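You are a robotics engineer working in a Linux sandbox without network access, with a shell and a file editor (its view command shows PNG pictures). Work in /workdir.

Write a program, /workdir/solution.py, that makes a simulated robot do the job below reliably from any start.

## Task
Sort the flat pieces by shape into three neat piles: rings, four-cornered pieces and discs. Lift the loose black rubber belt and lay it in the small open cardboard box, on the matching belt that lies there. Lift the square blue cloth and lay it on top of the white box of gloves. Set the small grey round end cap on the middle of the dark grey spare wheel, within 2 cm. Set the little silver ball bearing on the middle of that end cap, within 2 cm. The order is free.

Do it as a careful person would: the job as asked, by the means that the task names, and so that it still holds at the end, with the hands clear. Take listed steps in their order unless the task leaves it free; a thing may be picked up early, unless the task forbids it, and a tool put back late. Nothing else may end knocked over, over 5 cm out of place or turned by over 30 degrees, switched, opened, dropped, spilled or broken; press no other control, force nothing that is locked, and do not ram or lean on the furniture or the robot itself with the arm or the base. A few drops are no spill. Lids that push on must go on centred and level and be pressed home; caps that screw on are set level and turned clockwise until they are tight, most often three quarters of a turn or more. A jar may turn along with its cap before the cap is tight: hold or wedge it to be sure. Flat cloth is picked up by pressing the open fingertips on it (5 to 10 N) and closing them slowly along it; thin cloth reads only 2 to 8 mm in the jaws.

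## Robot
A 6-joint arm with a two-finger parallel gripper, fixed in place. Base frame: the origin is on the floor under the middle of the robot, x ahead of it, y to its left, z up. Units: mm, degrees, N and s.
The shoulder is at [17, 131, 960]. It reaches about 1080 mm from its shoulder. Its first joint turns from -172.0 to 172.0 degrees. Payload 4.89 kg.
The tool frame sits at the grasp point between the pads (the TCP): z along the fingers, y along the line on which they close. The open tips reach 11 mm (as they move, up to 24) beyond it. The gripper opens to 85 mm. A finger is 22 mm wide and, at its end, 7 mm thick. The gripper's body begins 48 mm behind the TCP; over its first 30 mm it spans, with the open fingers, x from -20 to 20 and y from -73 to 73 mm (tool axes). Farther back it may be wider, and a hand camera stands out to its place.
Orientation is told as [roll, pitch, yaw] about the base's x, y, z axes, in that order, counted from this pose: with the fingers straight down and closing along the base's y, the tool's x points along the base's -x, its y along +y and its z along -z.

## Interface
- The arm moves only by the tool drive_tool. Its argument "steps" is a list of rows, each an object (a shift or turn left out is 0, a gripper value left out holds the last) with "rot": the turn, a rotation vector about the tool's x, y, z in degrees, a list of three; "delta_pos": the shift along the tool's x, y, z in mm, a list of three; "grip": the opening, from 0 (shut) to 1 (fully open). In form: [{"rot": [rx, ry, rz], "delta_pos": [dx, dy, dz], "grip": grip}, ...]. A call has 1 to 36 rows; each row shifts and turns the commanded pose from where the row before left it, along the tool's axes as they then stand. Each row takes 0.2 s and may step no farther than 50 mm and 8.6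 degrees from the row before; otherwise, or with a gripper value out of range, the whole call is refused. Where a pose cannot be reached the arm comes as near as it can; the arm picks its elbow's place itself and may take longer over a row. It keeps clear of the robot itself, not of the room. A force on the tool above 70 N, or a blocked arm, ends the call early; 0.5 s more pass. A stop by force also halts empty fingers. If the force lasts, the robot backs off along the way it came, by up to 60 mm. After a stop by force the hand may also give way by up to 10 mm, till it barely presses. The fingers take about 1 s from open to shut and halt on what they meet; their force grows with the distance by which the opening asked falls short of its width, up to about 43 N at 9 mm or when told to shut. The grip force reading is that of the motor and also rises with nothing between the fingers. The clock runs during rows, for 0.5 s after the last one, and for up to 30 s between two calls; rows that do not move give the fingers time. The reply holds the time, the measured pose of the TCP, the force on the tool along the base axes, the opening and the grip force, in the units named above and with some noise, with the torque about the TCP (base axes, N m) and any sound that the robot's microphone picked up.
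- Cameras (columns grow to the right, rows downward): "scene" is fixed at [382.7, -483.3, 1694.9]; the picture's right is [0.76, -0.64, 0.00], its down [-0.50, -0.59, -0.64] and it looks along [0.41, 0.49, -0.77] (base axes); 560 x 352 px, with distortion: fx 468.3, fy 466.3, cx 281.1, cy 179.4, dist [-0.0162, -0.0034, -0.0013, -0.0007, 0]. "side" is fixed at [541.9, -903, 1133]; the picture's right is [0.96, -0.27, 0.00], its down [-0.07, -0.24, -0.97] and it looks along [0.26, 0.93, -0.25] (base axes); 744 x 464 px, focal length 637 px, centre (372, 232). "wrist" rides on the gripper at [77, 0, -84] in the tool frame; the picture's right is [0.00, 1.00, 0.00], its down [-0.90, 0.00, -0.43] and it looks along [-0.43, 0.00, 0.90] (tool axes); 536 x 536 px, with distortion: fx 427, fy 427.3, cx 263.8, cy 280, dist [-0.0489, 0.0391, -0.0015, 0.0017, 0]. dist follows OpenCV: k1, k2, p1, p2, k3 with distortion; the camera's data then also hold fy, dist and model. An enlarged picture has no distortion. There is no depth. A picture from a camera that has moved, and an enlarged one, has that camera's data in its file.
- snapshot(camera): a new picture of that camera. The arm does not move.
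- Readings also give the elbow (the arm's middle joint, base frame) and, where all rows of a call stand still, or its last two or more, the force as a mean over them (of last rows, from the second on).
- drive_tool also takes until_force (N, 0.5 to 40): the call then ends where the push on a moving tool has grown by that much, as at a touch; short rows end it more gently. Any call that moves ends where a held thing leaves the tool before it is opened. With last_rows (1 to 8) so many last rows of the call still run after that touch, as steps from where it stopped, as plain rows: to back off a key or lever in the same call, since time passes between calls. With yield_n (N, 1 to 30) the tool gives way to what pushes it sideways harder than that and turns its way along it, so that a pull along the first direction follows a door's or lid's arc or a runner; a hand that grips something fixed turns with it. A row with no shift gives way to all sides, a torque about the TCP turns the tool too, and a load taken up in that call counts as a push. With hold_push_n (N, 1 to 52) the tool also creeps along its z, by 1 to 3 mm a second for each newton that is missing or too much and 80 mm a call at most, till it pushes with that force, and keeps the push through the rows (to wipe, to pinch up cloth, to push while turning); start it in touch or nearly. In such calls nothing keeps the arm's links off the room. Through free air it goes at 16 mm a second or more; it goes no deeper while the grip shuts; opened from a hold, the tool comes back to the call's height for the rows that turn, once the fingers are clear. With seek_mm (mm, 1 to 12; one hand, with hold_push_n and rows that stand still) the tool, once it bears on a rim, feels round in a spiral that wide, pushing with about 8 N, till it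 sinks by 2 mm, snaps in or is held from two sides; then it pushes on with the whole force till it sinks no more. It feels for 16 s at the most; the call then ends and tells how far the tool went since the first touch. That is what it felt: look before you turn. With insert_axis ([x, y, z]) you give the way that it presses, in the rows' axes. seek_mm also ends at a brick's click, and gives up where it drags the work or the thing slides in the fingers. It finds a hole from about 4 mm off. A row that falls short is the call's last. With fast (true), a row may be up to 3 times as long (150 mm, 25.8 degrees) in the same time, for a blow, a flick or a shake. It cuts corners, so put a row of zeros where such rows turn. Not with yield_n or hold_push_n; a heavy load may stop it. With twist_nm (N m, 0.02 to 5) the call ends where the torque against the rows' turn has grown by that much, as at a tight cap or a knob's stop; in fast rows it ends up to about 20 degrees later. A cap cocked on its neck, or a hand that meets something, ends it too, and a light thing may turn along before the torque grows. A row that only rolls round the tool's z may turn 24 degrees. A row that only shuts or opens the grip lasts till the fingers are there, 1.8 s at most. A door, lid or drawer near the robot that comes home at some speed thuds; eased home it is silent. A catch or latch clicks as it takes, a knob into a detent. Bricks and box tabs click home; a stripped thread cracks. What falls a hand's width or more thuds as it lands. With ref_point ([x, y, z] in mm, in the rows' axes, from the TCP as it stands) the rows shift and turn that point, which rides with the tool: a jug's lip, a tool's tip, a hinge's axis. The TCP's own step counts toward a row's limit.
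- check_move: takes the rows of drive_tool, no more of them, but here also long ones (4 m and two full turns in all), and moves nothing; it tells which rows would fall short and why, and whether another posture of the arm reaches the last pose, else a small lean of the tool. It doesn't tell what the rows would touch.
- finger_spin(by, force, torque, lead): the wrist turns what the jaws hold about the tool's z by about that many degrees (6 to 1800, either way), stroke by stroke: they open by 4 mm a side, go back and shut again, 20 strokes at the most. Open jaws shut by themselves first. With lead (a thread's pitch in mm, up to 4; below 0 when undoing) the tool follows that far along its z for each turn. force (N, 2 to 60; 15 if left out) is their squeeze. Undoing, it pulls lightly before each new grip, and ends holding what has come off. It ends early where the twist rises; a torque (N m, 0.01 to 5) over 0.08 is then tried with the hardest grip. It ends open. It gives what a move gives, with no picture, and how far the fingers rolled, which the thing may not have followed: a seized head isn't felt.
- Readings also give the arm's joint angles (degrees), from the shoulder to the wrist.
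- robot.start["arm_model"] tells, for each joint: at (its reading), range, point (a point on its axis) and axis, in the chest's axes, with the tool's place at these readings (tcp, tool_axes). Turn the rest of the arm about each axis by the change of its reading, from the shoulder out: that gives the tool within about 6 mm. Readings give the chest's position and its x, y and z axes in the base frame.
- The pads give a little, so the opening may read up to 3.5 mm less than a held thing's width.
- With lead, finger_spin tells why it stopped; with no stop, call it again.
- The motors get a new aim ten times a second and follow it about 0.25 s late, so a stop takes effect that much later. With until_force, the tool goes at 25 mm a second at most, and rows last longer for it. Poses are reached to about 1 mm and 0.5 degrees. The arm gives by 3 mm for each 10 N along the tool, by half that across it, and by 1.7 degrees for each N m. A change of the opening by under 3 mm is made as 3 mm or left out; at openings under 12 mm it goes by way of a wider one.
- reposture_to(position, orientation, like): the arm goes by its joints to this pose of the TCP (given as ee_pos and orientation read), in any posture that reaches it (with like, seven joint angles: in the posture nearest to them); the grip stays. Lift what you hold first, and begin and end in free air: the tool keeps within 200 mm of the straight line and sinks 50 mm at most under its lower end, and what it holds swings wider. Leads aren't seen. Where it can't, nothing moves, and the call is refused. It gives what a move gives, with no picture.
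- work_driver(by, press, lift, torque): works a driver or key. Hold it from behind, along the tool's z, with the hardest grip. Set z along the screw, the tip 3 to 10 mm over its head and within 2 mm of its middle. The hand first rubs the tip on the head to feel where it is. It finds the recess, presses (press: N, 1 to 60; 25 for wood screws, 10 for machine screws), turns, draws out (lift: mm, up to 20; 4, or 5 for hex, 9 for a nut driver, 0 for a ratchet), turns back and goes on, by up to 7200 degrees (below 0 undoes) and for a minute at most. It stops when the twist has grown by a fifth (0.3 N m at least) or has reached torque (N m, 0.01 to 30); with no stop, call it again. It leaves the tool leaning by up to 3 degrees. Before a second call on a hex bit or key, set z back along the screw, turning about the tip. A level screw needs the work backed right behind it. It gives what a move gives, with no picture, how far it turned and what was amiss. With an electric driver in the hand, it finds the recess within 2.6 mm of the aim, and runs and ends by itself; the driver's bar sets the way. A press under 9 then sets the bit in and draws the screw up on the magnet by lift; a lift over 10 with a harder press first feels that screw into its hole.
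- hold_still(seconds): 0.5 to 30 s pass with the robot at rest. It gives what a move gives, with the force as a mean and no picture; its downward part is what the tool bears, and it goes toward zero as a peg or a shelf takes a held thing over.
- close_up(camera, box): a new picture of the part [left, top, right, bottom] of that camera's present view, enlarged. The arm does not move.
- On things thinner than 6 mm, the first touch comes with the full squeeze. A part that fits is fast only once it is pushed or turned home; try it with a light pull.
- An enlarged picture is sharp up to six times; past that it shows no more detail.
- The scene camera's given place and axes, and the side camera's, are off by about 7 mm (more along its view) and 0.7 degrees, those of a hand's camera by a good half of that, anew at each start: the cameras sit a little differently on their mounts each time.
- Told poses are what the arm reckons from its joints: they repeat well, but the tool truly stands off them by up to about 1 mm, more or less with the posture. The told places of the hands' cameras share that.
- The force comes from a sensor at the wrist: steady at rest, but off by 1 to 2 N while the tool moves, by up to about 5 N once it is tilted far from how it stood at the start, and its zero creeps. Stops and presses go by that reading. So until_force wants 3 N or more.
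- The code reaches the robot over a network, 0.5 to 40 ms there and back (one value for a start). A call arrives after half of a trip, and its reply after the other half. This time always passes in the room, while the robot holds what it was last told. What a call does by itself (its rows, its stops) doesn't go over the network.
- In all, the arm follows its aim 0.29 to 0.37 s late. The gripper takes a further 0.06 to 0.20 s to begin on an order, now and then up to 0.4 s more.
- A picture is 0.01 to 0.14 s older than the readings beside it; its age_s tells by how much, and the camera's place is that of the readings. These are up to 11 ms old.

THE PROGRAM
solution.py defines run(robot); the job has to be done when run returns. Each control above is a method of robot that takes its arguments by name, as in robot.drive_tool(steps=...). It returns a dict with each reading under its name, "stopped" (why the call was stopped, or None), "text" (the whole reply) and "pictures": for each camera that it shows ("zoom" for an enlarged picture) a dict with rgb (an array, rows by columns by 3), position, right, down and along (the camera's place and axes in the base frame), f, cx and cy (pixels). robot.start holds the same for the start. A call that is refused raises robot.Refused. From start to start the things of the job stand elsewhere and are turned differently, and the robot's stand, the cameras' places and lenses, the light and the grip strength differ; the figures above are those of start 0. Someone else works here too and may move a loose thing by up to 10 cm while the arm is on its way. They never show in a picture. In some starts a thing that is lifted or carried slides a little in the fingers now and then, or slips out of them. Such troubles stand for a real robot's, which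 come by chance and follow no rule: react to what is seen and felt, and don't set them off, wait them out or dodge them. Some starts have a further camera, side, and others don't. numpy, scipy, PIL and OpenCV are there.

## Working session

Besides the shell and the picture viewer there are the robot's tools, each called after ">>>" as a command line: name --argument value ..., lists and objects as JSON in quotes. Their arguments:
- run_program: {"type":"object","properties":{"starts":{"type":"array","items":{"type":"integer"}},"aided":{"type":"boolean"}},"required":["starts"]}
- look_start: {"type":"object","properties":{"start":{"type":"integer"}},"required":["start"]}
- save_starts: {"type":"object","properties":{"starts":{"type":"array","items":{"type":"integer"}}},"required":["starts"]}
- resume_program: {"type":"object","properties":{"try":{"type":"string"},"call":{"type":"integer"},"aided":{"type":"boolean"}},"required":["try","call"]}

Start 0 reads:
time_s: 0.0
ee_pos: [374.1, 242.8, 997.0]
orientation: [0.0, 0.1, 0.1]
wrist_force: [0.0, 0.0, 0.0]
torque: [0.0, 0.0, 0.0]
grip_width: 85.2
gripper_force: 0.0
joint angles: [18.0, -12.8, 0.0, 123.0, 110.1, 90.0, 17.9]
elbow: [-32.0, -22.1, 1373.9]
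chest position: [-0.0, 0.1, 960.2]
chest axes: [[1.0, -0.0002, 0.0], [0.0002, 1.0, 0.0], [0.0, 0.0, 1.0]]
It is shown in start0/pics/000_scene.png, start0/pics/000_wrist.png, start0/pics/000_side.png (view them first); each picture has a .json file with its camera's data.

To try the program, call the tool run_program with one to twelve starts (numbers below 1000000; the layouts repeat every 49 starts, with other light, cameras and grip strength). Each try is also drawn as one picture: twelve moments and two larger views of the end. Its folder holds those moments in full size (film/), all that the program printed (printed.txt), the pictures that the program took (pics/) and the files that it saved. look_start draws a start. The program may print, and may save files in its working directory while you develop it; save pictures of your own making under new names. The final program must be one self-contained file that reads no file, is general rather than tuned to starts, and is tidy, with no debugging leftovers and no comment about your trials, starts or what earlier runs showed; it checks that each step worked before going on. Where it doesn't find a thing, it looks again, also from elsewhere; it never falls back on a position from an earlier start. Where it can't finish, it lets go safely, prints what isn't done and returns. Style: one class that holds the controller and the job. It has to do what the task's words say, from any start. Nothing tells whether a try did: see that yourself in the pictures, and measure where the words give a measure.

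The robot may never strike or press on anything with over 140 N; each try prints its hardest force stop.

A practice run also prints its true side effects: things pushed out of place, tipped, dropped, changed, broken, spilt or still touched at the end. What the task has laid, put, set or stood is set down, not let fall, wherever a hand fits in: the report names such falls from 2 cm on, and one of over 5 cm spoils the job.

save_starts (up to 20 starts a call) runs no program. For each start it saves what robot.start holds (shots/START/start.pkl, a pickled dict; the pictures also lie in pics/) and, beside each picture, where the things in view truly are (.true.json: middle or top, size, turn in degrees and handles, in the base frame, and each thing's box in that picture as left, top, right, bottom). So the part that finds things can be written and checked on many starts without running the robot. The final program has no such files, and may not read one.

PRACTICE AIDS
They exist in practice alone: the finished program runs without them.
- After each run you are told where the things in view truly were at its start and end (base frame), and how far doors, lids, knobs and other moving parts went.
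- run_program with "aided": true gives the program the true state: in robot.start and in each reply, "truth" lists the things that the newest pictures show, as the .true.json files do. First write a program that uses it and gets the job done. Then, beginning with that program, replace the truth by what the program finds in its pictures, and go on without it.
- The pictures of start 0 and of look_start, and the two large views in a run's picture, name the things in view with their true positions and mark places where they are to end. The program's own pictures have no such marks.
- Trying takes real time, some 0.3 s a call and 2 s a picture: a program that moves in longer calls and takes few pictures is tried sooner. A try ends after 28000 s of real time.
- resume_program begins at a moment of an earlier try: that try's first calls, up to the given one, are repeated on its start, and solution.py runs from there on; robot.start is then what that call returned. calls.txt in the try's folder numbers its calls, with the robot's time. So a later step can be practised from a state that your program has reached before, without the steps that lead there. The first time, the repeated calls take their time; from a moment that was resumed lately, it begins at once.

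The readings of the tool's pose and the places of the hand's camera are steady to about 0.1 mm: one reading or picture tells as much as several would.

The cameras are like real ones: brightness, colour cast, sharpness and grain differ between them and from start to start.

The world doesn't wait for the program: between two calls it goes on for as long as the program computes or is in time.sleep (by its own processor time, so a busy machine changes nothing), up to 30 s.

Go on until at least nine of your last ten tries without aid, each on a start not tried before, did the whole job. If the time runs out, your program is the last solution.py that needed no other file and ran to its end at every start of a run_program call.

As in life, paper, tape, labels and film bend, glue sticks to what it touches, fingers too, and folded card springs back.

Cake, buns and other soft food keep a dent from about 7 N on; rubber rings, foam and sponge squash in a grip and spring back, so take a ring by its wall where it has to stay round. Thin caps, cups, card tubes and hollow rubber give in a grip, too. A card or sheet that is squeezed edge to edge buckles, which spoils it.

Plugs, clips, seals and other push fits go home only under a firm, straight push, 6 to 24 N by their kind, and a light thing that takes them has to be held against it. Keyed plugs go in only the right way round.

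```bash
cd /workdir; ls -laR . | head -50; cat start0/pics/*.json; nproc; free -g; python3 -c "import cv2, scipy, numpy, sys; print(cv2.__version__, scipy.__version__, numpy.__version__, sys.version)"; pip list 2>/dev/null
```

```text
.:
total 16
drwxr-xr-x  4 agent agent 4096 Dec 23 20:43 .
drwxr-xr-x 22 root  root  4096 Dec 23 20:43 ..
drwxr-xr-x  2 agent agent 4096 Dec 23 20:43 pics
drwxr-xr-x  3 agent agent 4096 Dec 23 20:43 start0

./pics:
total 8
drwxr-xr-x 2 agent agent 4096 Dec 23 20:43 .
drwxr-xr-x 4 agent agent 4096 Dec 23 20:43 ..

./start0:
total 12
drwxr-xr-x 3 agent agent 4096 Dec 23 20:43 .
drwxr-xr-x 4 agent agent 4096 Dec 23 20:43 ..
drwxr-xr-x 2 agent agent 4096 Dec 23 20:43 pics

./start0/pics:
total 1192
drwxr-xr-x 2 agent agent   4096 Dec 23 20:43 .
drwxr-xr-x 3 agent agent   4096 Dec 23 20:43 ..
-rw-r--r-- 1 agent agent    277 Jan  1  1970 000_scene.json
-rw-r--r-- 1 agent agent 348005 Jan  1  1970 000_scene.png
-rw-r--r-- 1 agent agent    195 Jan  1  1970 000_side.json
-rw-r--r-- 1 agent agent 495747 Jan  1  1970 000_side.png
-rw-r--r-- 1 agent agent    272 Jan  1  1970 000_wrist.json
-rw-r--r-- 1 agent agent 350040 Jan  1  1970 000_wrist.png
{"position": [382.7, -483.3, 1694.9], "right": [0.7643, -0.6449, 0.0], "down": [-0.4956, -0.5874, -0.6398], "along": [0.4126, 0.489, -0.7686], "f": 468.3, "cx": 281.1, "cy": 179.4, "fy": 466.3, "dist": [-0.0162, -0.0034, -0.0013, -0.0007, 0], "model": "radial", "age_s": 0.044}{"position": [541.9, -903.0, 1133.0], "right": [0.9641, -0.2657, 0.0], "down": [-0.0653, -0.237, -0.9693], "along": [0.2575, 0.9345, -0.2458], "f": 637.4, "cx": 372.0, "cy": 232.0, "age_s": 0.04}{"position": [297.5, 242.4, 1081.4], "right": [-0.0008, 1.0, 0.0003], "down": [0.9026, 0.0005, 0.4305], "along": [0.4305, 0.0006, -0.9026], "f":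 427.0, "cx": 263.8, "cy": 280.0, "fy": 427.3, "dist": [-0.0489, 0.0391, -0.0015, 0.0017, 0], "model": "radial", "age_s": 0.024}2
               total        used        free      shared  buff/cache   available
Mem:               3           0           3           0           0           3
Swap:              0           0           0
4.12.0 1.16.1 2.3.5 3.13.15 (main, Aug  5 2026, 12:25:43) [GCC 15.3.0]
```

View /workdir/start0/pics/000_scene.png

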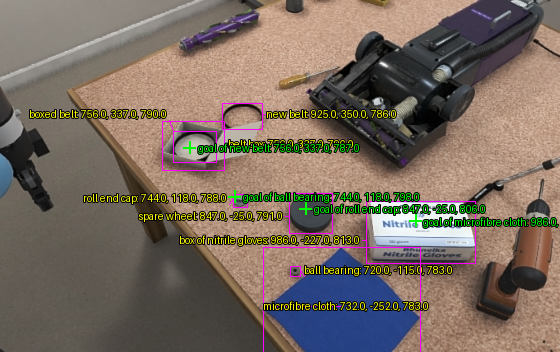

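View /workdir/start0/pics/000_wrist.png

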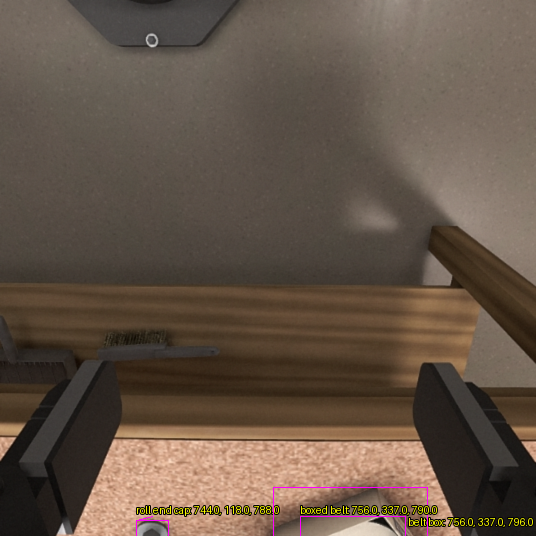

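View /workdir/start0/pics/000_side.png

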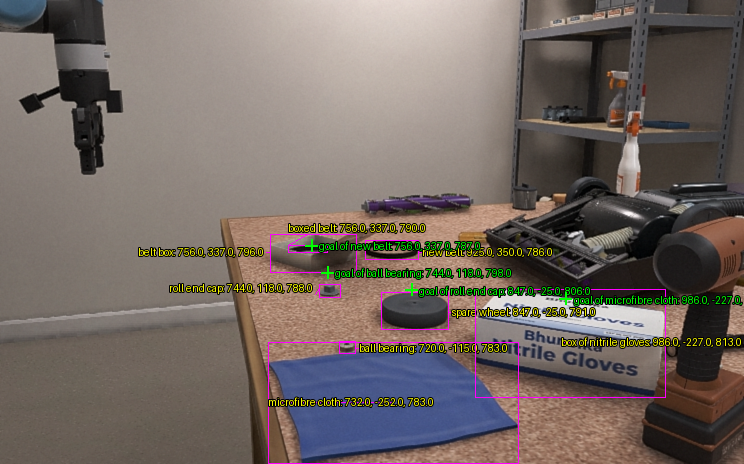

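>>> save_starts --starts '[0,1,2,3,4,5,6,7,8,9,10,11,12,13,14,15,16,17,18,19]'

```text
shots/0: start.pkl, pics/000_scene.true.json, pics/000_wrist.true.json, pics/000_side.true.json
shots/1: start.pkl, pics/000_scene.true.json, pics/000_wrist.true.json, pics/000_side.true.json
shots/2: start.pkl, pics/000_scene.true.json, pics/000_wrist.true.json, pics/000_side.true.json
shots/3: start.pkl, pics/000_scene.true.json, pics/000_wrist.true.json, pics/000_side.true.json
shots/4: start.pkl, pics/000_scene.true.json, pics/000_wrist.true.json, pics/000_side.true.json
shots/5: start.pkl, pics/000_scene.true.json, pics/000_wrist.true.json, pics/000_side.true.json
shots/6: start.pkl, pics/000_scene.true.json, pics/000_wrist.true.json, pics/000_side.true.json
shots/7: start.pkl, pics/000_scene.true.json, pics/000_wrist.true.json, pics/000_side.true.json
shots/8: start.pkl, pics/000_scene.true.json, pics/000_wrist.true.json, pics/000_side.true.json
shots/9: start.pkl, pics/000_scene.true.json, pics/000_wrist.true.json, pics/000_side.true.json
shots/10: start.pkl, pics/000_scene.true.json, pics/000_wrist.true.json, pics/000_side.true.json
shots/11: start.pkl, pics/000_scene.true.json, pics/000_wrist.true.json, pics/000_side.true.json
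shots/12: start.pkl, pics/000_scene.true.json, pics/000_wrist.true.json, pics/000_side.true.json
shots/13: start.pkl, pics/000_scene.true.json, pics/000_wrist.true.json, pics/000_side.true.json
shots/14: start.pkl, pics/000_scene.true.json, pics/000_wrist.true.json, pics/000_side.true.json
shots/15: start.pkl, pics/000_scene.true.json, pics/000_wrist.true.json, pics/000_side.true.json
shots/16: start.pkl, pics/000_scene.true.json, pics/000_wrist.true.json, pics/000_side.true.json
shots/17: start.pkl, pics/000_scene.true.json, pics/000_wrist.true.json, pics/000_side.true.json
shots/18: start.pkl, pics/000_scene.true.json, pics/000_wrist.true.json, pics/000_side.true.json
shots/19: start.pkl, pics/000_scene.true.json, pics/000_wrist.true.json, pics/000_side.true.json
```

```bash
cd /workdir; ls -R shots | head -40; cat shots/0/pics/*.true.json | head -200
```

```text
shots:
0
1
10
11
12
13
14
15
16
17
18
19
2
3
4
5
6
7
8
9

shots/0:
pics
start.pkl

shots/0/pics:
000_scene.json
000_scene.png
000_scene.true.json
000_side.json
000_side.png
000_side.true.json
000_wrist.json
000_wrist.png
000_wrist.true.json

shots/1:
pics
start.pkl
{"time_s": 0.0, "things": [{"name": "roll end cap", "centre": [744.0, 118.0, 788.0], "size": [35.0, 35.0, 15.0], "yaw": -142.0, "tilt": 0, "foot_top_z": [780.0, 795.0], "box": [233, 194, 247, 207]}, {"name": "spare wheel", "centre": [847.0, -25.0, 791.0], "size": [101.0, 101.0, 23.0], "yaw": -23.0, "tilt": 0, "foot_top_z": [780.0, 803.0], "box": [289, 193, 332, 233]}, {"name": "ball bearing", "centre": [720.0, -115.0, 783.0], "size": [23.0, 23.0, 7.0], "yaw": -3.0, "tilt": 0, "foot_top_z": [780.0, 787.0], "box": [290, 266, 300, 276]}, {"name": "new belt", "centre": [925.0, 350.0, 786.0], "corners": [[965.0, 312.0, 780.0], [965.0, 388.0, 780.0], [885.0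, 388.0, 780.0], [885.0, 312.0, 780.0]], "top_z": 792.0, "box": [222, 103, 262, 129]}, {"name": "belt box", "centre": [756.0, 337.0, 796.0], "size": [125.0, 125.0, 32.0], "yaw": -148.0, "tilt": 0, "foot_top_z": [780.0, 812.0], "box": [162, 121, 224, 170]}, {"name": "microfibre cloth", "centre": [732.0, -252.0, 783.0], "corners": [[845.0, -359.0, 783.0], [838.0, -135.0, 784.0], [612.0, -140.0, 783.0], [618.0, -364.0, 784.0]], "top_z": 784.0, "own_corners": [[612.0, -140.0, 783.0], [618.0, -364.0, 784.0], [845.0, -359.0, 783.0], [838.0, -135.0, 784.0]], "lies_open": 1.0, "box": [263, 247, 420, 360]}, {"name": "box of nitrile gloves", "centre": [986.0, -227.0, 813.0], "size": [215.0, 122.0, 66.0], "yaw": -41.0, "tilt": 0, "foot_top_z": [780.0, 846.0], "box": [366, 201, 475, 263]}, {"name": "boxed belt", "centre": [756.0, 337.0, 790.0], "corners": [[803.0, 308.0, 796.0], [782.0, 385.0, 796.0], [709.0, 365.0, 796.0], [730.0, 289.0, 796.0]], "top_z": 796.0, "box": [173, 131, 216, 162]}]}{"time_s": 0.0, "things": [{"name": "roll end cap", "centre": [744.0, 118.0, 788.0], "size": [35.0, 35.0, 15.0], "yaw": -142.0, "tilt": 0, "foot_top_z": [780.0, 795.0], "box": [319, 284, 340, 297]}, {"name": "spare wheel", "centre": [847.0, -25.0, 791.0], "size": [101.0, 101.0, 23.0], "yaw": -23.0, "tilt": 0, "foot_top_z": [780.0, 803.0], "box": [381, 292, 448, 329]}, {"name": "ball bearing", "centre": [720.0, -115.0, 783.0], "size": [23.0, 23.0, 7.0], "yaw": -3.0, "tilt": 0, "foot_top_z": [780.0, 787.0], "box": [339, 341, 355, 353]}, {"name": "new belt", "centre": [925.0, 350.0, 786.0], "corners": [[965.0, 312.0, 780.0], [965.0, 388.0, 780.0], [885.0, 388.0, 780.0], [885.0, 312.0, 780.0]], "top_z": 792.0, "box": [365, 240, 418, 259]}, {"name": "belt box", "centre": [756.0, 337.0, 796.0], "size":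 [125.0, 125.0, 32.0], "yaw": -148.0, "tilt": 0, "foot_top_z": [780.0, 812.0], "box": [270, 234, 356, 272]}, {"name": "microfibre cloth", "centre": [732.0, -252.0, 783.0], "corners": [[845.0, -359.0, 783.0], [838.0, -135.0, 784.0], [612.0, -140.0, 783.0], [618.0, -364.0, 784.0]], "top_z": 784.0, "own_corners": [[612.0, -140.0, 783.0], [618.0, -364.0, 784.0], [845.0, -359.0, 783.0], [838.0, -135.0, 784.0]], "lies_open": 1.0, "box": [268, 342, 518, 463]}, {"name": "box of nitrile gloves", "centre": [986.0, -227.0, 813.0], "size": [215.0, 122.0, 66.0], "yaw": -41.0, "tilt": 0, "foot_top_z": [780.0, 846.0], "box": [475, 289, 665, 397]}, {"name": "boxed belt", "centre": [756.0, 337.0, 790.0], "corners": [[803.0, 308.0, 796.0], [782.0, 385.0, 796.0], [709.0, 365.0, 796.0], [730.0, 289.0, 796.0]], "top_z": 796.0, "box": [288, 245, 327, 252]}]}{"time_s": 0.0, "things": [{"name": "roll end cap", "centre": [744.0, 118.0, 788.0], "size": [35.0, 35.0, 15.0], "yaw": -142.0, "tilt": 0, "foot_top_z": [780.0, 795.0], "box": [136, 520, 168, 548]}, {"name": "spare wheel", "centre": [847.0, -25.0, 791.0], "size": [101.0, 101.0, 23.0], "yaw": -23.0, "tilt": 0, "foot_top_z": [780.0, 803.0]}, {"name": "ball bearing", "centre": [720.0, -115.0, 783.0], "size": [23.0, 23.0, 7.0], "yaw": -3.0, "tilt": 0, "foot_top_z": [780.0, 787.0]}, {"name": "new belt", "centre": [925.0, 350.0, 786.0], "corners": [[965.0, 312.0, 780.0], [965.0, 388.0, 780.0], [885.0, 388.0, 780.0], [885.0, 312.0, 780.0]], "top_z": 792.0}, {"name": "belt box", "centre": [756.0, 337.0, 796.0], "size": [125.0, 125.0, 32.0], "yaw": -148.0, "tilt": 0, "foot_top_z": [780.0, 812.0], "box": [273, 487, 427, 560]}, {"name": "microfibre cloth", "centre": [732.0, -252.0, 783.0], "corners": [[845.0, -359.0, 783.0], [838.0, -135.0, 784.0], [612.0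, -140.0, 783.0], [618.0, -364.0, 784.0]], "top_z": 784.0, "own_corners": [[612.0, -140.0, 783.0], [618.0, -364.0, 784.0], [845.0, -359.0, 783.0], [838.0, -135.0, 784.0]], "lies_open": 1.0}, {"name": "box of nitrile gloves", "centre": [986.0, -227.0, 813.0], "size": [215.0, 122.0, 66.0], "yaw": -41.0, "tilt": 0, "foot_top_z": [780.0, 846.0]}, {"name": "boxed belt", "centre": [756.0, 337.0, 790.0], "corners": [[803.0, 308.0, 796.0], [782.0, 385.0, 796.0], [709.0, 365.0, 796.0], [730.0, 289.0, 796.0]], "top_z": 796.0, "box": [300, 516, 405, 560]}]}
```

>>> save_starts --starts '[20,21,22,23,24,25,26,27,28,29,30,31,32,33,34,35,36,37,38,39]'

```text
shots/20: start.pkl, pics/000_scene.true.json, pics/000_wrist.true.json, pics/000_side.true.json
shots/21: start.pkl, pics/000_scene.true.json, pics/000_wrist.true.json, pics/000_side.true.json
shots/22: start.pkl, pics/000_scene.true.json, pics/000_wrist.true.json, pics/000_side.true.json
shots/23: start.pkl, pics/000_scene.true.json, pics/000_wrist.true.json, pics/000_side.true.json
shots/24: start.pkl, pics/000_scene.true.json, pics/000_wrist.true.json, pics/000_side.true.json
shots/25: start.pkl, pics/000_scene.true.json, pics/000_wrist.true.json, pics/000_side.true.json
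shots/26: start.pkl, pics/000_scene.true.json, pics/000_wrist.true.json, pics/000_side.true.json
shots/27: start.pkl, pics/000_scene.true.json, pics/000_wrist.true.json, pics/000_side.true.json
shots/28: start.pkl, pics/000_scene.true.json, pics/000_wrist.true.json, pics/000_side.true.json
shots/29: start.pkl, pics/000_scene.true.json, pics/000_wrist.true.json, pics/000_side.true.json
shots/30: start.pkl, pics/000_scene.true.json, pics/000_wrist.true.json, pics/000_side.true.json
shots/31: start.pkl, pics/000_scene.true.json, pics/000_wrist.true.json, pics/000_side.true.json
shots/32: start.pkl, pics/000_scene.true.json, pics/000_wrist.true.json, pics/000_side.true.json
shots/33: start.pkl, pics/000_scene.true.json, pics/000_wrist.true.json, pics/000_side.true.json
shots/34: start.pkl, pics/000_scene.true.json, pics/000_wrist.true.json, pics/000_side.true.json
shots/35: start.pkl, pics/000_scene.true.json, pics/000_wrist.true.json, pics/000_side.true.json
shots/36: start.pkl, pics/000_scene.true.json, pics/000_wrist.true.json, pics/000_side.true.json
shots/37: start.pkl, pics/000_scene.true.json, pics/000_wrist.true.json, pics/000_side.true.json
shots/38: start.pkl, pics/000_scene.true.json, pics/000_wrist.true.json, pics/000_side.true.json
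shots/39: start.pkl, pics/000_scene.true.json, pics/000_wrist.true.json, pics/000_side.true.json
```

```bash
cd /workdir; cat > /tmp/a.py <<'E'
import pickle, json, numpy as np
s=pickle.load(open('shots/0/start.pkl','rb'))
for k,v in s.items():
    if k=='pictures':
        for c,p in v.items(): print(c,{a:(b if a!='rgb' else b.shape) for a,b in p.items()})
    else: print(k,v)
for i in range(20):
    s=pickle.load(open(f'shots/{i}/start.pkl','rb'))
    print(i,s['ee_pos'],s['orientation'],list(s['pictures']), s.get('chest position',s.get('chest_position')), s['pictures']['scene']['position'],s['pictures']['scene']['along'],s['pictures']['scene']['f'],s['pictures']['scene']['rgb'].shape,s['pictures']['wrist']['rgb'].shape,s['pictures']['wrist']['f'])
    t=json.load(open(f'shots/{i}/pics/000_scene.true.json'))
    for o in t['things']:
        print('    ',o['name'],o['centre'],o.get('size'),o.get('yaw'),o.get('foot_top_z',o.get('top_z')),o.get('box'))
E
python3 /tmp/a.py
```

```text
stopped None
text time_s: 0.0
ee_pos: [374.1, 242.8, 997.0]
orientation: [0.0, 0.1, 0.1]
wrist_force: [0.0, 0.0, 0.0]
torque: [0.0, 0.0, 0.0]
grip_width: 85.2
gripper_force: 0.0
joint angles: [18.0, -12.8, 0.0, 123.0, 110.1, 90.0, 17.9]
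elbow: [-32.0, -22.1, 1373.9]
chest position: [-0.0, 0.1, 960.2]
chest axes: [[1.0, -0.0002, 0.0], [0.0002, 1.0, 0.0], [0.0, 0.0, 1.0]]
time_s 0.0
ee_pos [374.1, 242.8, 997.0]
orientation [0.0, 0.1, 0.1]
wrist_force [0.0, 0.0, 0.0]
torque [0.0, 0.0, 0.0]
grip_width 85.2
gripper_force 0.0
joint angles [18.0, -12.8, 0.0, 123.0, 110.1, 90.0, 17.9]
elbow [-32.0, -22.1, 1373.9]
chest position [-0.0, 0.1, 960.2]
chest axes [[1.0, -0.0002, 0.0], [0.0002, 1.0, 0.0], [0.0, 0.0, 1.0]]
scene {'position': array([ 382.7, -483.3, 1694.9]), 'right': array([ 0.7643, -0.6449,  0.    ]), 'down': array([-0.4956, -0.5874, -0.6398]), 'along': array([ 0.4126,  0.489 , -0.7686]), 'f': 468.3, 'cx': 281.1, 'cy': 179.4, 'fy': 466.3, 'dist': array([-0.0162, -0.0034, -0.0013, -0.0007,  0.    ]), 'model': 'radial', 'age_s': 0.044, 'rgb': (352, 560, 3)}
wrist {'position': array([ 297.5,  242.4, 1081.4]), 'right': array([-8.e-04,  1.e+00,  3.e-04]), 'down': array([9.026e-01, 5.000e-04, 4.305e-01]), 'along': array([ 4.305e-01,  6.000e-04, -9.026e-01]), 'f': 427.0, 'cx': 263.8, 'cy': 280.0, 'fy': 427.3, 'dist': array([-0.0489,  0.0391, -0.0015,  0.0017,  0.    ]), 'model': 'radial', 'age_s': 0.024, 'rgb': (536, 536, 3)}
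side {'position': array([ 541.9, -903. , 1133. ]), 'right': array([ 0.9641, -0.2657,  0.    ]), 'down': array([-0.0653, -0.237 , -0.9693]), 'along': array([ 0.2575,  0.9345, -0.2458]), 'f': 637.4, 'cx': 372.0, 'cy': 232.0, 'age_s': 0.04, 'rgb': (464, 744, 3)}
arm_model {'at': [18.01, -12.8, 0.0, 122.99, 110.14, 90.0, 17.89], 'range': [[-170.0, 170.0], [-95.0, 112.0], [0.0, 0.0], [2.0, 164.0], [-66.0, 273.0], [-170.0, 170.0], [-175.0, 175.0]], 'point': [[60.0, 0.0, 0.0], [17.3, 131.2, 0.0], [17.3, 131.2, 0.0], [-31.7, -22.4, 414.4], [318.2, 91.3, 279.1], [278.9, 212.1, 279.1], [373.9, 242.9, 179.0]], 'axis': [[0.0, 0.0, 1.0], [-0.3091, 0.951, 0.0], [0.0, 0.0, 0.0], [-0.3091, 0.951, 0.0], [0.3091, -0.951, 0.0], [-0.951, -0.3091, 0.0009], [-0.0009, -0.0003, -1.0]], 'slides': [False, False, False, False, False, False, False], 'tcp': [373.8, 242.9, 37.0], 'tool_axes': [[-1.0, -0.0021, 0.0009], [-0.0021, 1.0, -0.0003], [-0.0009, -0.0003, -1.0]]}
0 [374.1, 242.8, 997.0] [0.0, 0.1, 0.1] ['scene', 'wrist', 'side'] [-0.0, 0.1, 960.2] [ 382.7 -483.3 1694.9] [ 0.4126  0.489  -0.7686] 468.3 (352, 560, 3) (536, 536, 3) 427.0
     roll end cap [744.0, 118.0, 788.0] [35.0, 35.0, 15.0] -142.0 [780.0, 795.0] [233, 194, 247, 207]
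     spare wheel [847.0, -25.0, 791.0] [101.0, 101.0, 23.0] -23.0 [780.0, 803.0] [289, 193, 332, 233]
     ball bearing [720.0, -115.0, 783.0] [23.0, 23.0, 7.0] -3.0 [780.0, 787.0] [290, 266, 300, 276]
     new belt [925.0, 350.0, 786.0] None None 792.0 [222, 103, 262, 129]
     belt box [756.0, 337.0, 796.0] [125.0, 125.0, 32.0] -148.0 [780.0, 812.0] [162, 121, 224, 170]
     microfibre cloth [732.0, -252.0, 783.0] None None 784.0 [263, 247, 420, 360]
     box of nitrile gloves [986.0, -227.0, 813.0] [215.0, 122.0, 66.0] -41.0 [780.0, 846.0] [366, 201, 475, 263]
     boxed belt [756.0, 337.0, 790.0] None None 796.0 [173, 131, 216, 162]
1 [469.4, 314.6, 1019.3] [0.1, -0.2, -0.2] ['scene', 'wrist', 'side'] [-0.1, 0.1, 960.0] [1568.7   77.2 1404.6] [-0.8316 -0.054  -0.5528] 468.3 (352, 560, 3) (536, 536, 3) 427.0
     roll end cap [729.0, 54.0, 788.0] [35.0, 35.0, 15.0] 3.0 [780.0, 795.0] [287, 198, 303, 210]
     spare wheel [969.0, 140.0, 791.0] [101.0, 101.0, 23.0] 128.0 [780.0, 803.0] [308, 258, 365, 306]
     ball bearing [759.0, -63.0, 783.0] [23.0, 23.0, 7.0] 84.0 [780.0, 787.0] [236, 205, 246, 214]
     new belt [925.0, 400.0, 786.0] None None 792.0 [444, 251, 509, 298]
     belt box [783.0, 357.0, 796.0] [125.0, 125.0, 32.0] -158.0 [780.0, 812.0] [399, 193, 483, 251]
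     microfibre cloth [732.0, -202.0, 783.0] None None 784.0 [119, 170, 239, 233]
     box of nitrile gloves [966.0, -200.0, 813.0] [215.0, 122.0, 66.0] -4.0 [780.0, 846.0] [90, 210, 200, 322]
     boxed belt [783.0, 357.0, 790.0] None None 796.0 [410, 205, 465, 239]
     belt box lid [827.0, 247.0, 845.0] None None None [353, 187, 430, 240]
2 [439.2, -191.1, 1043.2] [-0.1, 0.0, 0.0] ['scene', 'wrist', 'side'] [-0.2, 0.2, 960.1] [ 207.8  696.8 1419.6] [ 0.4728 -0.6698 -0.5726] 413.4 (352, 560, 3) (536, 536, 3) 427.0
     roll end cap [734.0, 300.0, 788.0] [35.0, 35.0, 15.0] -86.0 [780.0, 795.0] [178, 248, 195, 262]
     spare wheel [894.0, 226.0, 791.0] [101.0, 101.0, 23.0] -116.0 [780.0, 803.0] [140, 192, 184, 224]
     ball bearing [603.0, -38.0, 783.0] [23.0, 23.0, 7.0] -28.0 [780.0, 787.0] [317, 195, 326, 202]
     new belt [825.0, 350.0, 786.0] None None 792.0 [112, 230, 167, 272]
     belt box [579.0, 337.0, 796.0] [125.0, 125.0, 32.0] 31.0 [780.0, 812.0] [188, 264, 266, 332]
     microfibre cloth [632.0, -252.0, 783.0] None None 784.0 [298, 133, 403, 193]
     box of nitrile gloves [839.0, -172.0, 813.0] [215.0, 122.0, 66.0] 77.0 [780.0, 846.0] [236, 114, 317, 170]
3 [526.6, 191.9, 1009.1] [0.0, 0.0, 0.0] ['scene', 'wrist', 'side'] [-0.0, 0.0, 960.1] [ 569.5 -693.4 1483.3] [ 0.1668  0.7806 -0.6024] 442.0 (352, 560, 3) (536, 536, 3) 427.0
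     roll end cap [748.0, 166.0, 788.0] [35.0, 35.0, 15.0] -132.0 [780.0, 795.0] [274, 187, 289, 198]
     spare wheel [923.0, 62.0, 791.0] [101.0, 101.0, 23.0] -133.0 [780.0, 803.0] [340, 190, 383, 224]
     ball bearing [626.0, 19.0, 783.0] [23.0, 23.0, 7.0] -25.0 [780.0, 787.0] [236, 235, 246, 244]
     new belt [875.0, 400.0, 786.0] None None 792.0 [288, 127, 326, 151]
     belt box [634.0, 360.0, 796.0] [125.0, 125.0, 32.0] 169.0 [780.0, 812.0] [202, 136, 251, 169]
     microfibre cloth [682.0, -202.0, 783.0] None None 784.0 [217, 261, 365, 360]
     box of nitrile gloves [949.0, -186.0, 813.0] [215.0, 122.0, 66.0] -80.0 [780.0, 846.0] [364, 223, 480, 340]
     belt box lid [611.0, 244.0, 845.0] None None None [193, 160, 249, 165]
     boxed belt [634.0, 360.0, 790.0] None None 796.0 [208, 141, 248, 160]
4 [444.8, 340.6, 1044.9] [0.0, 0.2, 0.2] ['scene', 'wrist', 'side'] [-0.1, -0.1, 960.0] [ 809.1 -582.9 1455.3] [ 0.0167  0.8017 -0.5975] 362.0 (352, 560, 3) (536, 536, 3) 427.0
     roll end cap [773.0, 291.0, 788.0] [35.0, 35.0, 15.0] -24.0 [780.0, 795.0] [257, 170, 269, 179]
     spare wheel [961.0, 234.0, 791.0] [101.0, 101.0, 23.0] -116.0 [780.0, 803.0] [309, 170, 344, 198]
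     ball bearing [609.0, 252.0, 783.0] [23.0, 23.0, 7.0] 102.0 [780.0, 787.0] [203, 181, 211, 188]
     new belt [925.0, 450.0, 786.0] None None 792.0 [291, 136, 324, 156]
     belt box [771.0, 634.0, 796.0] [125.0, 125.0, 32.0] -149.0 [780.0, 812.0] [241, 104, 286, 133]
     microfibre cloth [732.0, -152.0, 783.0] None None 784.0 [174, 258, 297, 359]
     box of nitrile gloves [977.0, -90.0, 813.0] [215.0, 122.0, 66.0] -171.0 [780.0, 846.0] [299, 232, 412, 307]
5 [603.1, 52.4, 1089.0] [0.0, -0.1, -0.1] ['scene', 'wrist', 'side'] [-0.0, 0.1, 960.1] [ -59.1  833.4 1778.7] [ 0.5706 -0.5127 -0.6415] 468.3 (352, 560, 3) (536, 536, 3) 427.0
     roll end cap [662.0, 131.0, 788.0] [35.0, 35.0, 15.0] -15.0 [780.0, 795.0] [291, 212, 303, 221]
     spare wheel [931.0, 95.0, 791.0] [101.0, 101.0, 23.0] 41.0 [780.0, 803.0] [235, 156, 265, 180]
     ball bearing [854.0, 202.0, 783.0] [23.0, 23.0, 7.0] -94.0 [780.0, 787.0] [236, 192, 243, 198]
     new belt [925.0, 350.0, 786.0] None None 792.0 [168, 191, 206, 218]
     belt box [637.0, 482.0, 796.0] [125.0, 125.0, 32.0] -91.0 [780.0, 812.0] [171, 252, 239, 314]
     microfibre cloth [732.0, -252.0, 783.0] None None 784.0 [318, 129, 409, 185]
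     box of nitrile gloves [1005.0, -229.0, 813.0] [215.0, 122.0, 66.0] -109.0 [780.0, 846.0] [272, 98, 337, 140]
6 [499.9, 288.3, 1052.5] [0.1, -0.1, 0.0] ['scene', 'wrist', 'side'] [-0.0, 0.0, 959.9] [1164.5 -262.1 1653.9] [-0.4544  0.3397 -0.8235] 314.7 (352, 560, 3) (536, 536, 3) 427.0
     roll end cap [564.0, 285.0, 788.0] [35.0, 35.0, 15.0] 138.0 [780.0, 795.0] [305, 134, 314, 141]
     spare wheel [899.0, 54.0, 791.0] [101.0, 101.0, 23.0] 70.0 [780.0, 803.0] [301, 218, 335, 251]
     ball bearing [659.0, 57.0, 783.0] [23.0, 23.0, 7.0] 110.0 [780.0, 787.0] [271, 179, 278, 186]
     new belt [875.0, 350.0, 786.0] None None 792.0 [365, 169, 399, 198]
     belt box [608.0, 475.0, 796.0] [125.0, 125.0, 32.0] -112.0 [780.0, 812.0] [335, 104, 377, 137]
     microfibre cloth [682.0, -252.0, 783.0] None None 784.0 [147, 192, 246, 287]
     box of nitrile gloves [927.0, -133.0, 813.0] [215.0, 122.0, 66.0] 90.0 [780.0, 846.0] [227, 234, 317, 319]
     belt box lid [718.0, 431.0, 845.0] None None None [346, 125, 395, 142]
     boxed belt [608.0, 475.0, 790.0] None None 796.0 [340, 110, 370, 131]
7 [566.5, 181.7, 1043.4] [0.0, 0.1, 0.0] ['scene', 'wrist', 'side'] [-0.0, -0.1, 960.1] [1276.3 -163.5 1559.3] [-0.6174  0.3113 -0.7224] 346.0 (352, 560, 3) (536, 536, 3) 427.0
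     roll end cap [638.0, 276.0, 788.0] [35.0, 35.0, 15.0] 16.0 [780.0, 795.0] [310, 168, 320, 177]
     spare wheel [618.0, 71.0, 791.0] [101.0, 101.0, 23.0] -46.0 [780.0, 803.0] [234, 174, 269, 204]
     ball bearing [529.0, 1.0, 783.0] [23.0, 23.0, 7.0] -38.0 [780.0, 787.0] [216, 176, 223, 183]
     new belt [825.0, 400.0, 786.0] None None 792.0 [366, 183, 406, 215]
     belt box [616.0, 561.0, 796.0] [125.0, 125.0, 32.0] -121.0 [780.0, 812.0] [364, 123, 407, 154]
     microfibre cloth [632.0, -202.0, 783.0] None None 784.0 [112, 186, 216, 281]
     box of nitrile gloves [851.0, -78.0, 813.0] [215.0, 122.0, 66.0] 77.0 [780.0, 846.0] [184, 233, 284, 310]
     belt box lid [717.0, 499.0, 845.0] None None None [369, 145, 420, 156]
8 [372.8, -230.0, 1073.6] [0.0, 0.0, 0.0] ['scene', 'wrist', 'side'] [0.2, -0.1, 960.1] [1002.2  572.9 1665.8] [-0.3704 -0.487  -0.7909] 341.0 (352, 560, 3) (536, 536, 3) 427.0
     roll end cap [723.0, 218.0, 788.0] [35.0, 35.0, 15.0] 100.0 [780.0, 795.0] [276, 235, 288, 247]
     spare wheel [817.0, 39.0, 791.0] [101.0, 101.0, 23.0] 78.0 [780.0, 803.0] [203, 199, 238, 231]
     ball bearing [700.0, 20.0, 783.0] [23.0, 23.0, 7.0] -95.0 [780.0, 787.0] [246, 189, 253, 196]
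     new belt [825.0, 400.0, 786.0] None None 792.0 [272, 291, 317, 338]
     belt box [598.0, 376.0, 796.0] [125.0, 125.0, 32.0] -106.0 [780.0, 812.0] [323, 225, 385, 284]
     microfibre cloth [632.0, -202.0, 783.0] None None 784.0 [187, 113, 275, 178]
     box of nitrile gloves [871.0, -160.0, 813.0] [215.0, 122.0, 66.0] -7.0 [780.0, 846.0] [131, 147, 212, 211]
9 [468.6, -209.2, 1036.5] [0.0, 0.0, 0.0] ['scene', 'wrist', 'side'] [-0.0, 0.0, 960.0] [ 632.  -660.6 1517.2] [ 0.1541  0.7307 -0.6651] 409.3 (352, 560, 3) (536, 536, 3) 427.0
     roll end cap [743.0, -51.0, 788.0] [35.0, 35.0, 15.0] -154.0 [780.0, 795.0] [264, 233, 279, 246]
     spare wheel [871.0, 142.0, 791.0] [101.0, 101.0, 23.0] 128.0 [780.0, 803.0] [286, 160, 323, 191]
     ball bearing [646.0, 186.0, 783.0] [23.0, 23.0, 7.0] 163.0 [780.0, 787.0] [215, 175, 223, 183]
     new belt [925.0, 350.0, 786.0] None None 792.0 [287, 119, 323, 143]
     belt box [670.0, 310.0, 796.0] [125.0, 125.0, 32.0] 146.0 [780.0, 812.0] [192, 127, 251, 169]
     microfibre cloth [732.0, -252.0, 783.0] None None 784.0 [218, 260, 360, 360]
     box of nitrile gloves [959.0, -181.0, 813.0] [215.0, 122.0, 66.0] -80.0 [780.0, 846.0] [334, 209, 442, 319]
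10 [366.0, 365.6, 1046.3] [0.0, 0.0, 0.0] ['scene', 'wrist', 'side'] [0.0, 0.1, 960.0] [ 744.1  926.2 1651.7] [-0.1553 -0.6528 -0.7415] 377.7 (352, 560, 3) (536, 536, 3) 427.0
     roll end cap [513.0, 128.0, 788.0] [35.0, 35.0, 15.0] 37.0 [780.0, 795.0] [294, 161, 305, 170]
     spare wheel [735.0, 265.0, 791.0] [101.0, 101.0, 23.0] -20.0 [780.0, 803.0] [218, 194, 254, 226]
     ball bearing [564.0, -17.0, 783.0] [23.0, 23.0, 7.0] 171.0 [780.0, 787.0] [271, 136, 277, 141]
     new belt [825.0, 400.0, 786.0] None None 792.0 [187, 238, 231, 278]
     belt box [567.0, 548.0, 796.0] [125.0, 125.0, 32.0] -131.0 [780.0, 812.0] [288, 254, 356, 323]
     microfibre cloth [632.0, -202.0, 783.0] None None 784.0 [212, 87, 284, 133]
     box of nitrile gloves [877.0, -158.0, 813.0] [215.0, 122.0, 66.0] -161.0 [780.0, 846.0] [140, 94, 213, 146]
     belt box lid [657.0, 471.0, 845.0] None None None [245, 221, 310, 294]
     boxed belt [567.0, 548.0, 790.0] None None 796.0 [298, 266, 346, 311]
11 [310.4, 512.2, 1022.7] [-0.1, 0.0, 0.0] ['scene', 'wrist', 'side'] [-0.1, -0.1, 960.0] [1287.4  555.7 1597.3] [-0.5787 -0.3915 -0.7154] 426.9 (352, 560, 3) (536, 536, 3) 427.0
     roll end cap [735.0, 314.0, 788.0] [35.0, 35.0, 15.0] -141.0 [780.0, 795.0] [318, 242, 334, 255]
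     spare wheel [893.0, 282.0, 791.0] [101.0, 101.0, 23.0] 96.0 [780.0, 803.0] [252, 268, 301, 314]
     ball bearing [653.0, 117.0, 783.0] [23.0, 23.0, 7.0] -158.0 [780.0, 787.0] [271, 188, 279, 197]
     new belt [875.0, 400.0, 786.0] None None 792.0 [302, 287, 358, 341]
     belt box [679.0, 499.0, 796.0] [125.0, 125.0, 32.0] -30.0 [780.0, 812.0] [372, 232, 456, 304]
     microfibre cloth [682.0, -202.0, 783.0] None None 784.0 [121, 120, 234, 193]
     box of nitrile gloves [893.0, -187.0, 813.0] [215.0, 122.0, 66.0] 103.0 [780.0, 846.0] [66, 160, 172, 230]
     boxed belt [679.0, 499.0, 790.0] None None 796.0 [386, 245, 439, 291]
12 [439.1, -189.0, 1086.6] [-0.1, 0.0, 0.0] ['scene', 'wrist', 'side'] [-0.2, -0.1, 960.0] [ 790.2 -535.  2049.6] [-0.0938  0.5398 -0.8365] 388.2 (352, 560, 3) (536, 536, 3) 427.0
     roll end cap [783.0, 468.0, 788.0] [35.0, 35.0, 15.0] -108.0 [780.0, 795.0] [319, 143, 328, 151]
     spare wheel [876.0, 266.0, 791.0] [101.0, 101.0, 23.0] 30.0 [780.0, 803.0] [328, 177, 356, 202]
     ball bearing [761.0, 296.0, 783.0] [23.0, 23.0, 7.0] 14.0 [780.0, 787.0] [310, 178, 316, 184]
     new belt [875.0, 450.0, 786.0] None None 792.0 [332, 141, 360, 165]
     belt box [745.0, 705.0, 796.0] [125.0, 125.0, 32.0] 12.0 [780.0, 812.0] [306, 89, 337, 116]
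     microfibre cloth [682.0, -152.0, 783.0] None None 784.0 [230, 252, 308, 329]
     box of nitrile gloves [942.0, -114.0, 813.0] [215.0, 122.0, 66.0] 8.0 [780.0, 846.0] [319, 266, 391, 310]
13 [464.7, -149.4, 1072.5] [-0.1, 0.0, 0.0] ['scene', 'wrist', 'side'] [-0.2, -0.2, 959.9] [ 181.1  744.2 1511.5] [ 0.5172 -0.5649 -0.6429] 368.1 (352, 560, 3) (536, 536, 3) 427.0
     roll end cap [816.0, 361.0, 788.0] [35.0, 35.0, 15.0] 101.0 [780.0, 795.0] [202, 209, 215, 220]
     spare wheel [757.0, 245.0, 791.0] [101.0, 101.0, 23.0] -110.0 [780.0, 803.0] [235, 186, 271, 216]
     ball bearing [620.0, 239.0, 783.0] [23.0, 23.0, 7.0] 15.0 [780.0, 787.0] [287, 221, 295, 229]
     new belt [925.0, 400.0, 786.0] None None 792.0 [152, 188, 193, 219]
     belt box [726.0, 558.0, 796.0] [125.0, 125.0, 32.0] 107.0 [780.0, 812.0] [123, 243, 202, 311]
     microfibre cloth [732.0, -202.0, 783.0] None None 784.0 [305, 116, 395, 169]
     box of nitrile gloves [958.0, -97.0, 813.0] [215.0, 122.0, 66.0] -113.0 [780.0, 846.0] [248, 100, 316, 145]
14 [592.2, -148.4, 988.7] [0.0, -0.1, -0.1] ['scene', 'wrist', 'side'] [-0.1, 0.1, 960.0] [ 425.5  747.  1713.9] [ 0.2095 -0.5183 -0.8292] 313.2 (352, 560, 3) (536, 536, 3) 427.0
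     roll end cap [644.0, 243.0, 788.0] [35.0, 35.0, 15.0] -141.0 [780.0, 795.0] [273, 192, 283, 200]
     spare wheel [958.0, 107.0, 791.0] [101.0, 101.0, 23.0] -66.0 [780.0, 803.0] [203, 129, 230, 152]
     ball bearing [781.0, -53.0, 783.0] [23.0, 23.0, 7.0] -144.0 [780.0, 787.0] [273, 124, 278, 129]
     new belt [875.0, 400.0, 786.0] None None 792.0 [179, 194, 213, 226]
     belt box [625.0, 545.0, 796.0] [125.0, 125.0, 32.0] -73.0 [780.0, 812.0] [218, 253, 268, 302]
     microfibre cloth [682.0, -202.0, 783.0] None None 784.0 [277, 86, 344, 136]
     box of nitrile gloves [950.0, -95.0, 813.0] [215.0, 122.0, 66.0] -102.0 [780.0, 846.0] [212, 79, 269, 129]
     brown cordless drill [936.0, -386.0, 916.0] [126.0, 57.0, 180.0] 25.0 [826.0, 1006.0] [256, 22, 287, 64]
     drill trigger [973.0, -369.0, 934.0] None None None None
15 [474.0, 419.3, 1007.7] [0.0, 0.0, 0.0] ['scene', 'wrist', 'side'] [0.2, 0.0, 960.0] [ 770.5 -781.3 1787.1] [-0.0345  0.7299 -0.6827] 468.3 (352, 560, 3) (536, 536, 3) 427.0
     roll end cap [731.0, 270.0, 788.0] [35.0, 35.0, 15.0] -71.0 [780.0, 795.0] [274, 181, 284, 190]
     spare wheel [779.0, 76.0, 791.0] [101.0, 101.0, 23.0] -168.0 [780.0, 803.0] [275, 216, 311, 248]
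     ball bearing [636.0, 246.0, 783.0] [23.0, 23.0, 7.0] -22.0 [780.0, 787.0] [245, 187, 251, 193]
     new belt [875.0, 450.0, 786.0] None None 792.0 [308, 139, 341, 163]
     belt box [593.0, 473.0, 796.0] [125.0, 125.0, 32.0] -92.0 [780.0, 812.0] [221, 126, 261, 157]
     microfibre cloth [682.0, -152.0, 783.0] None None 784.0 [197, 263, 299, 347]
     box of nitrile gloves [915.0, -88.0, 813.0] [215.0, 122.0, 66.0] -5.0 [780.0, 846.0] [301, 247, 392, 309]
     boxed belt [593.0, 473.0, 790.0] None None 796.0 [226, 132, 258, 150]
     belt box lid [711.0, 469.0, 845.0] None None None [258, 113, 294, 150]
16 [579.7, -104.9, 1091.6] [0.0, -0.1, -0.1] ['scene', 'wrist', 'side'] [0.0, -0.1, 960.0] [1202.3   51.2 1687.3] [-0.5552 -0.0246 -0.8313] 396.0 (352, 560, 3) (536, 536, 3) 427.0
     roll end cap [669.0, -7.0, 788.0] [35.0, 35.0, 15.0] -60.0 [780.0, 795.0] [267, 195, 280, 207]
     spare wheel [915.0, 82.0, 791.0] [101.0, 101.0, 23.0] 171.0 [780.0, 803.0] [284, 271, 328, 317]
     ball bearing [613.0, 122.0, 783.0] [23.0, 23.0, 7.0] -62.0 [780.0, 787.0] [318, 181, 327, 189]
     new belt [825.0, 400.0, 786.0] None None 792.0 [414, 241, 463, 287]
     belt box [606.0, 345.0, 796.0] [125.0, 125.0, 32.0] -55.0 [780.0, 812.0] [372, 155, 441, 215]
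     microfibre cloth [632.0, -202.0, 783.0] None None 784.0 [154, 151, 249, 225]
     box of nitrile gloves [875.0, -180.0, 813.0] [215.0, 122.0, 66.0] 99.0 [780.0, 846.0] [141, 235, 241, 301]
     brown cordless drill [886.0, -387.0, 916.0] [126.0, 57.0, 180.0] 25.0 [826.0, 1006.0] [56, 206, 118, 290]
     yellow direction slider [909.0, -376.0, 951.0] None None None None
17 [396.7, 404.0, 1006.4] [0.0, 0.0, 0.0] ['scene', 'wrist', 'side'] [0.1, -0.3, 959.9] [ 303.5 -428.7 1591.8] [ 0.4714  0.4967 -0.7287] 428.9 (352, 560, 3) (536, 536, 3) 427.0
     roll end cap [726.0, 291.0, 788.0] [35.0, 35.0, 15.0] 17.0 [780.0, 795.0] [201, 160, 214, 170]
     spare wheel [887.0, 204.0, 791.0] [101.0, 101.0, 23.0] -87.0 [780.0, 803.0] [255, 136, 291, 166]
     ball bearing [796.0, 169.0, 783.0] [23.0, 23.0, 7.0] -109.0 [780.0, 787.0] [253, 172, 261, 179]
     new belt [875.0, 350.0, 786.0] None None 792.0 [216, 116, 255, 144]
     belt box [656.0, 440.0, 796.0] [125.0, 125.0, 32.0] 45.0 [780.0, 812.0] [124, 127, 181, 167]
     microfibre cloth [682.0, -252.0, 783.0] None None 784.0 [273, 246, 430, 360]
     box of nitrile gloves [940.0, -143.0, 813.0] [215.0, 122.0, 66.0] -92.0 [780.0, 846.0] [338, 162, 443, 254]
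     belt box lid [572.0, 523.0, 845.0] None None None [74, 108, 135, 157]
     boxed belt [656.0, 440.0, 790.0] None None 796.0 [133, 133, 174, 158]
18 [542.6, 140.1, 991.2] [0.1, 0.0, 0.0] ['scene', 'wrist', 'side'] [-0.0, -0.1, 960.1] [ 605.7 -648.6 1482.1] [ 0.2607  0.76   -0.5953] 377.2 (352, 560, 3) (536, 536, 3) 427.0
     roll end cap [840.0, 157.0, 788.0] [35.0, 35.0, 15.0] 125.0 [780.0, 795.0] [256, 200, 269, 210]
     spare wheel [948.0, 189.0, 791.0] [101.0, 101.0, 23.0] -56.0 [780.0, 803.0] [277, 177, 310, 203]
     ball bearing [749.0, 102.0, 783.0] [23.0, 23.0, 7.0] -125.0 [780.0, 787.0] [232, 221, 240, 228]
     new belt [925.0, 400.0, 786.0] None None 792.0 [249, 146, 282, 167]
     belt box [858.0, 595.0, 796.0] [125.0, 125.0, 32.0] -150.0 [780.0, 812.0] [209, 117, 256, 146]
     microfibre cloth [732.0, -202.0, 783.0] None None 784.0 [198, 266, 335, 360]
     box of nitrile gloves [1003.0, -182.0, 813.0] [215.0, 122.0, 66.0] -67.0 [780.0, 846.0] [322, 225, 432, 323]
19 [511.2, 230.8, 994.1] [0.0, -0.1, 0.0] ['scene', 'wrist', 'side'] [-0.1, 0.0, 960.1] [ 853.4 -677.4 1459.1] [-0.1288  0.7915 -0.5974] 432.7 (352, 560, 3) (536, 536, 3) 427.0
     roll end cap [700.0, 182.0, 788.0] [35.0, 35.0, 15.0] 160.0 [780.0, 795.0] [268, 181, 281, 192]
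     spare wheel [878.0, 182.0, 791.0] [101.0, 101.0, 23.0] 109.0 [780.0, 803.0] [324, 174, 366, 206]
     ball bearing [781.0, 17.0, 783.0] [23.0, 23.0, 7.0] 83.0 [780.0, 787.0] [294, 230, 303, 239]
     new belt [875.0, 400.0, 786.0] None None 792.0 [327, 134, 366, 158]
     belt box [673.0, 323.0, 796.0] [125.0, 125.0, 32.0] -6.0 [780.0, 812.0] [245, 133, 299, 172]
     microfibre cloth [682.0, -202.0, 783.0] None None 784.0 [150, 258, 296, 360]
     box of nitrile gloves [939.0, -197.0, 813.0] [215.0, 122.0, 66.0] 6.0 [780.0, 846.0] [312, 274, 444, 354]
     boxed belt [673.0, 323.0, 790.0] None None 796.0 [253, 141, 293, 162]
     belt box lid [686.0, 441.0, 845.0] None None None [258, 96, 308, 138]
```

```bash
cd /workdir; mkdir -p v; cat > /tmp/m.py <<'E'
import pickle, json, numpy as np, cv2
for g in range(0,40,9):
    ims=[]
    for i in range(g,min(g+9,40)):
        s=pickle.load(open(f'shots/{i}/start.pkl','rb'))
        im=s['pictures']['scene']['rgb'][:,:,::-1].copy()
        cv2.putText(im,str(i),(5,25),0,0.8,(0,255,255),2)
        ims.append(im)
    while len(ims)<9: ims.append(np.zeros_like(ims[0]))
    cv2.imwrite(f'v/scenes{g}.png',np.vstack([np.hstack(ims[k:k+3]) for k in (0,3,6)]))
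E
python3 /tmp/m.py
```

```text
(no output)
```

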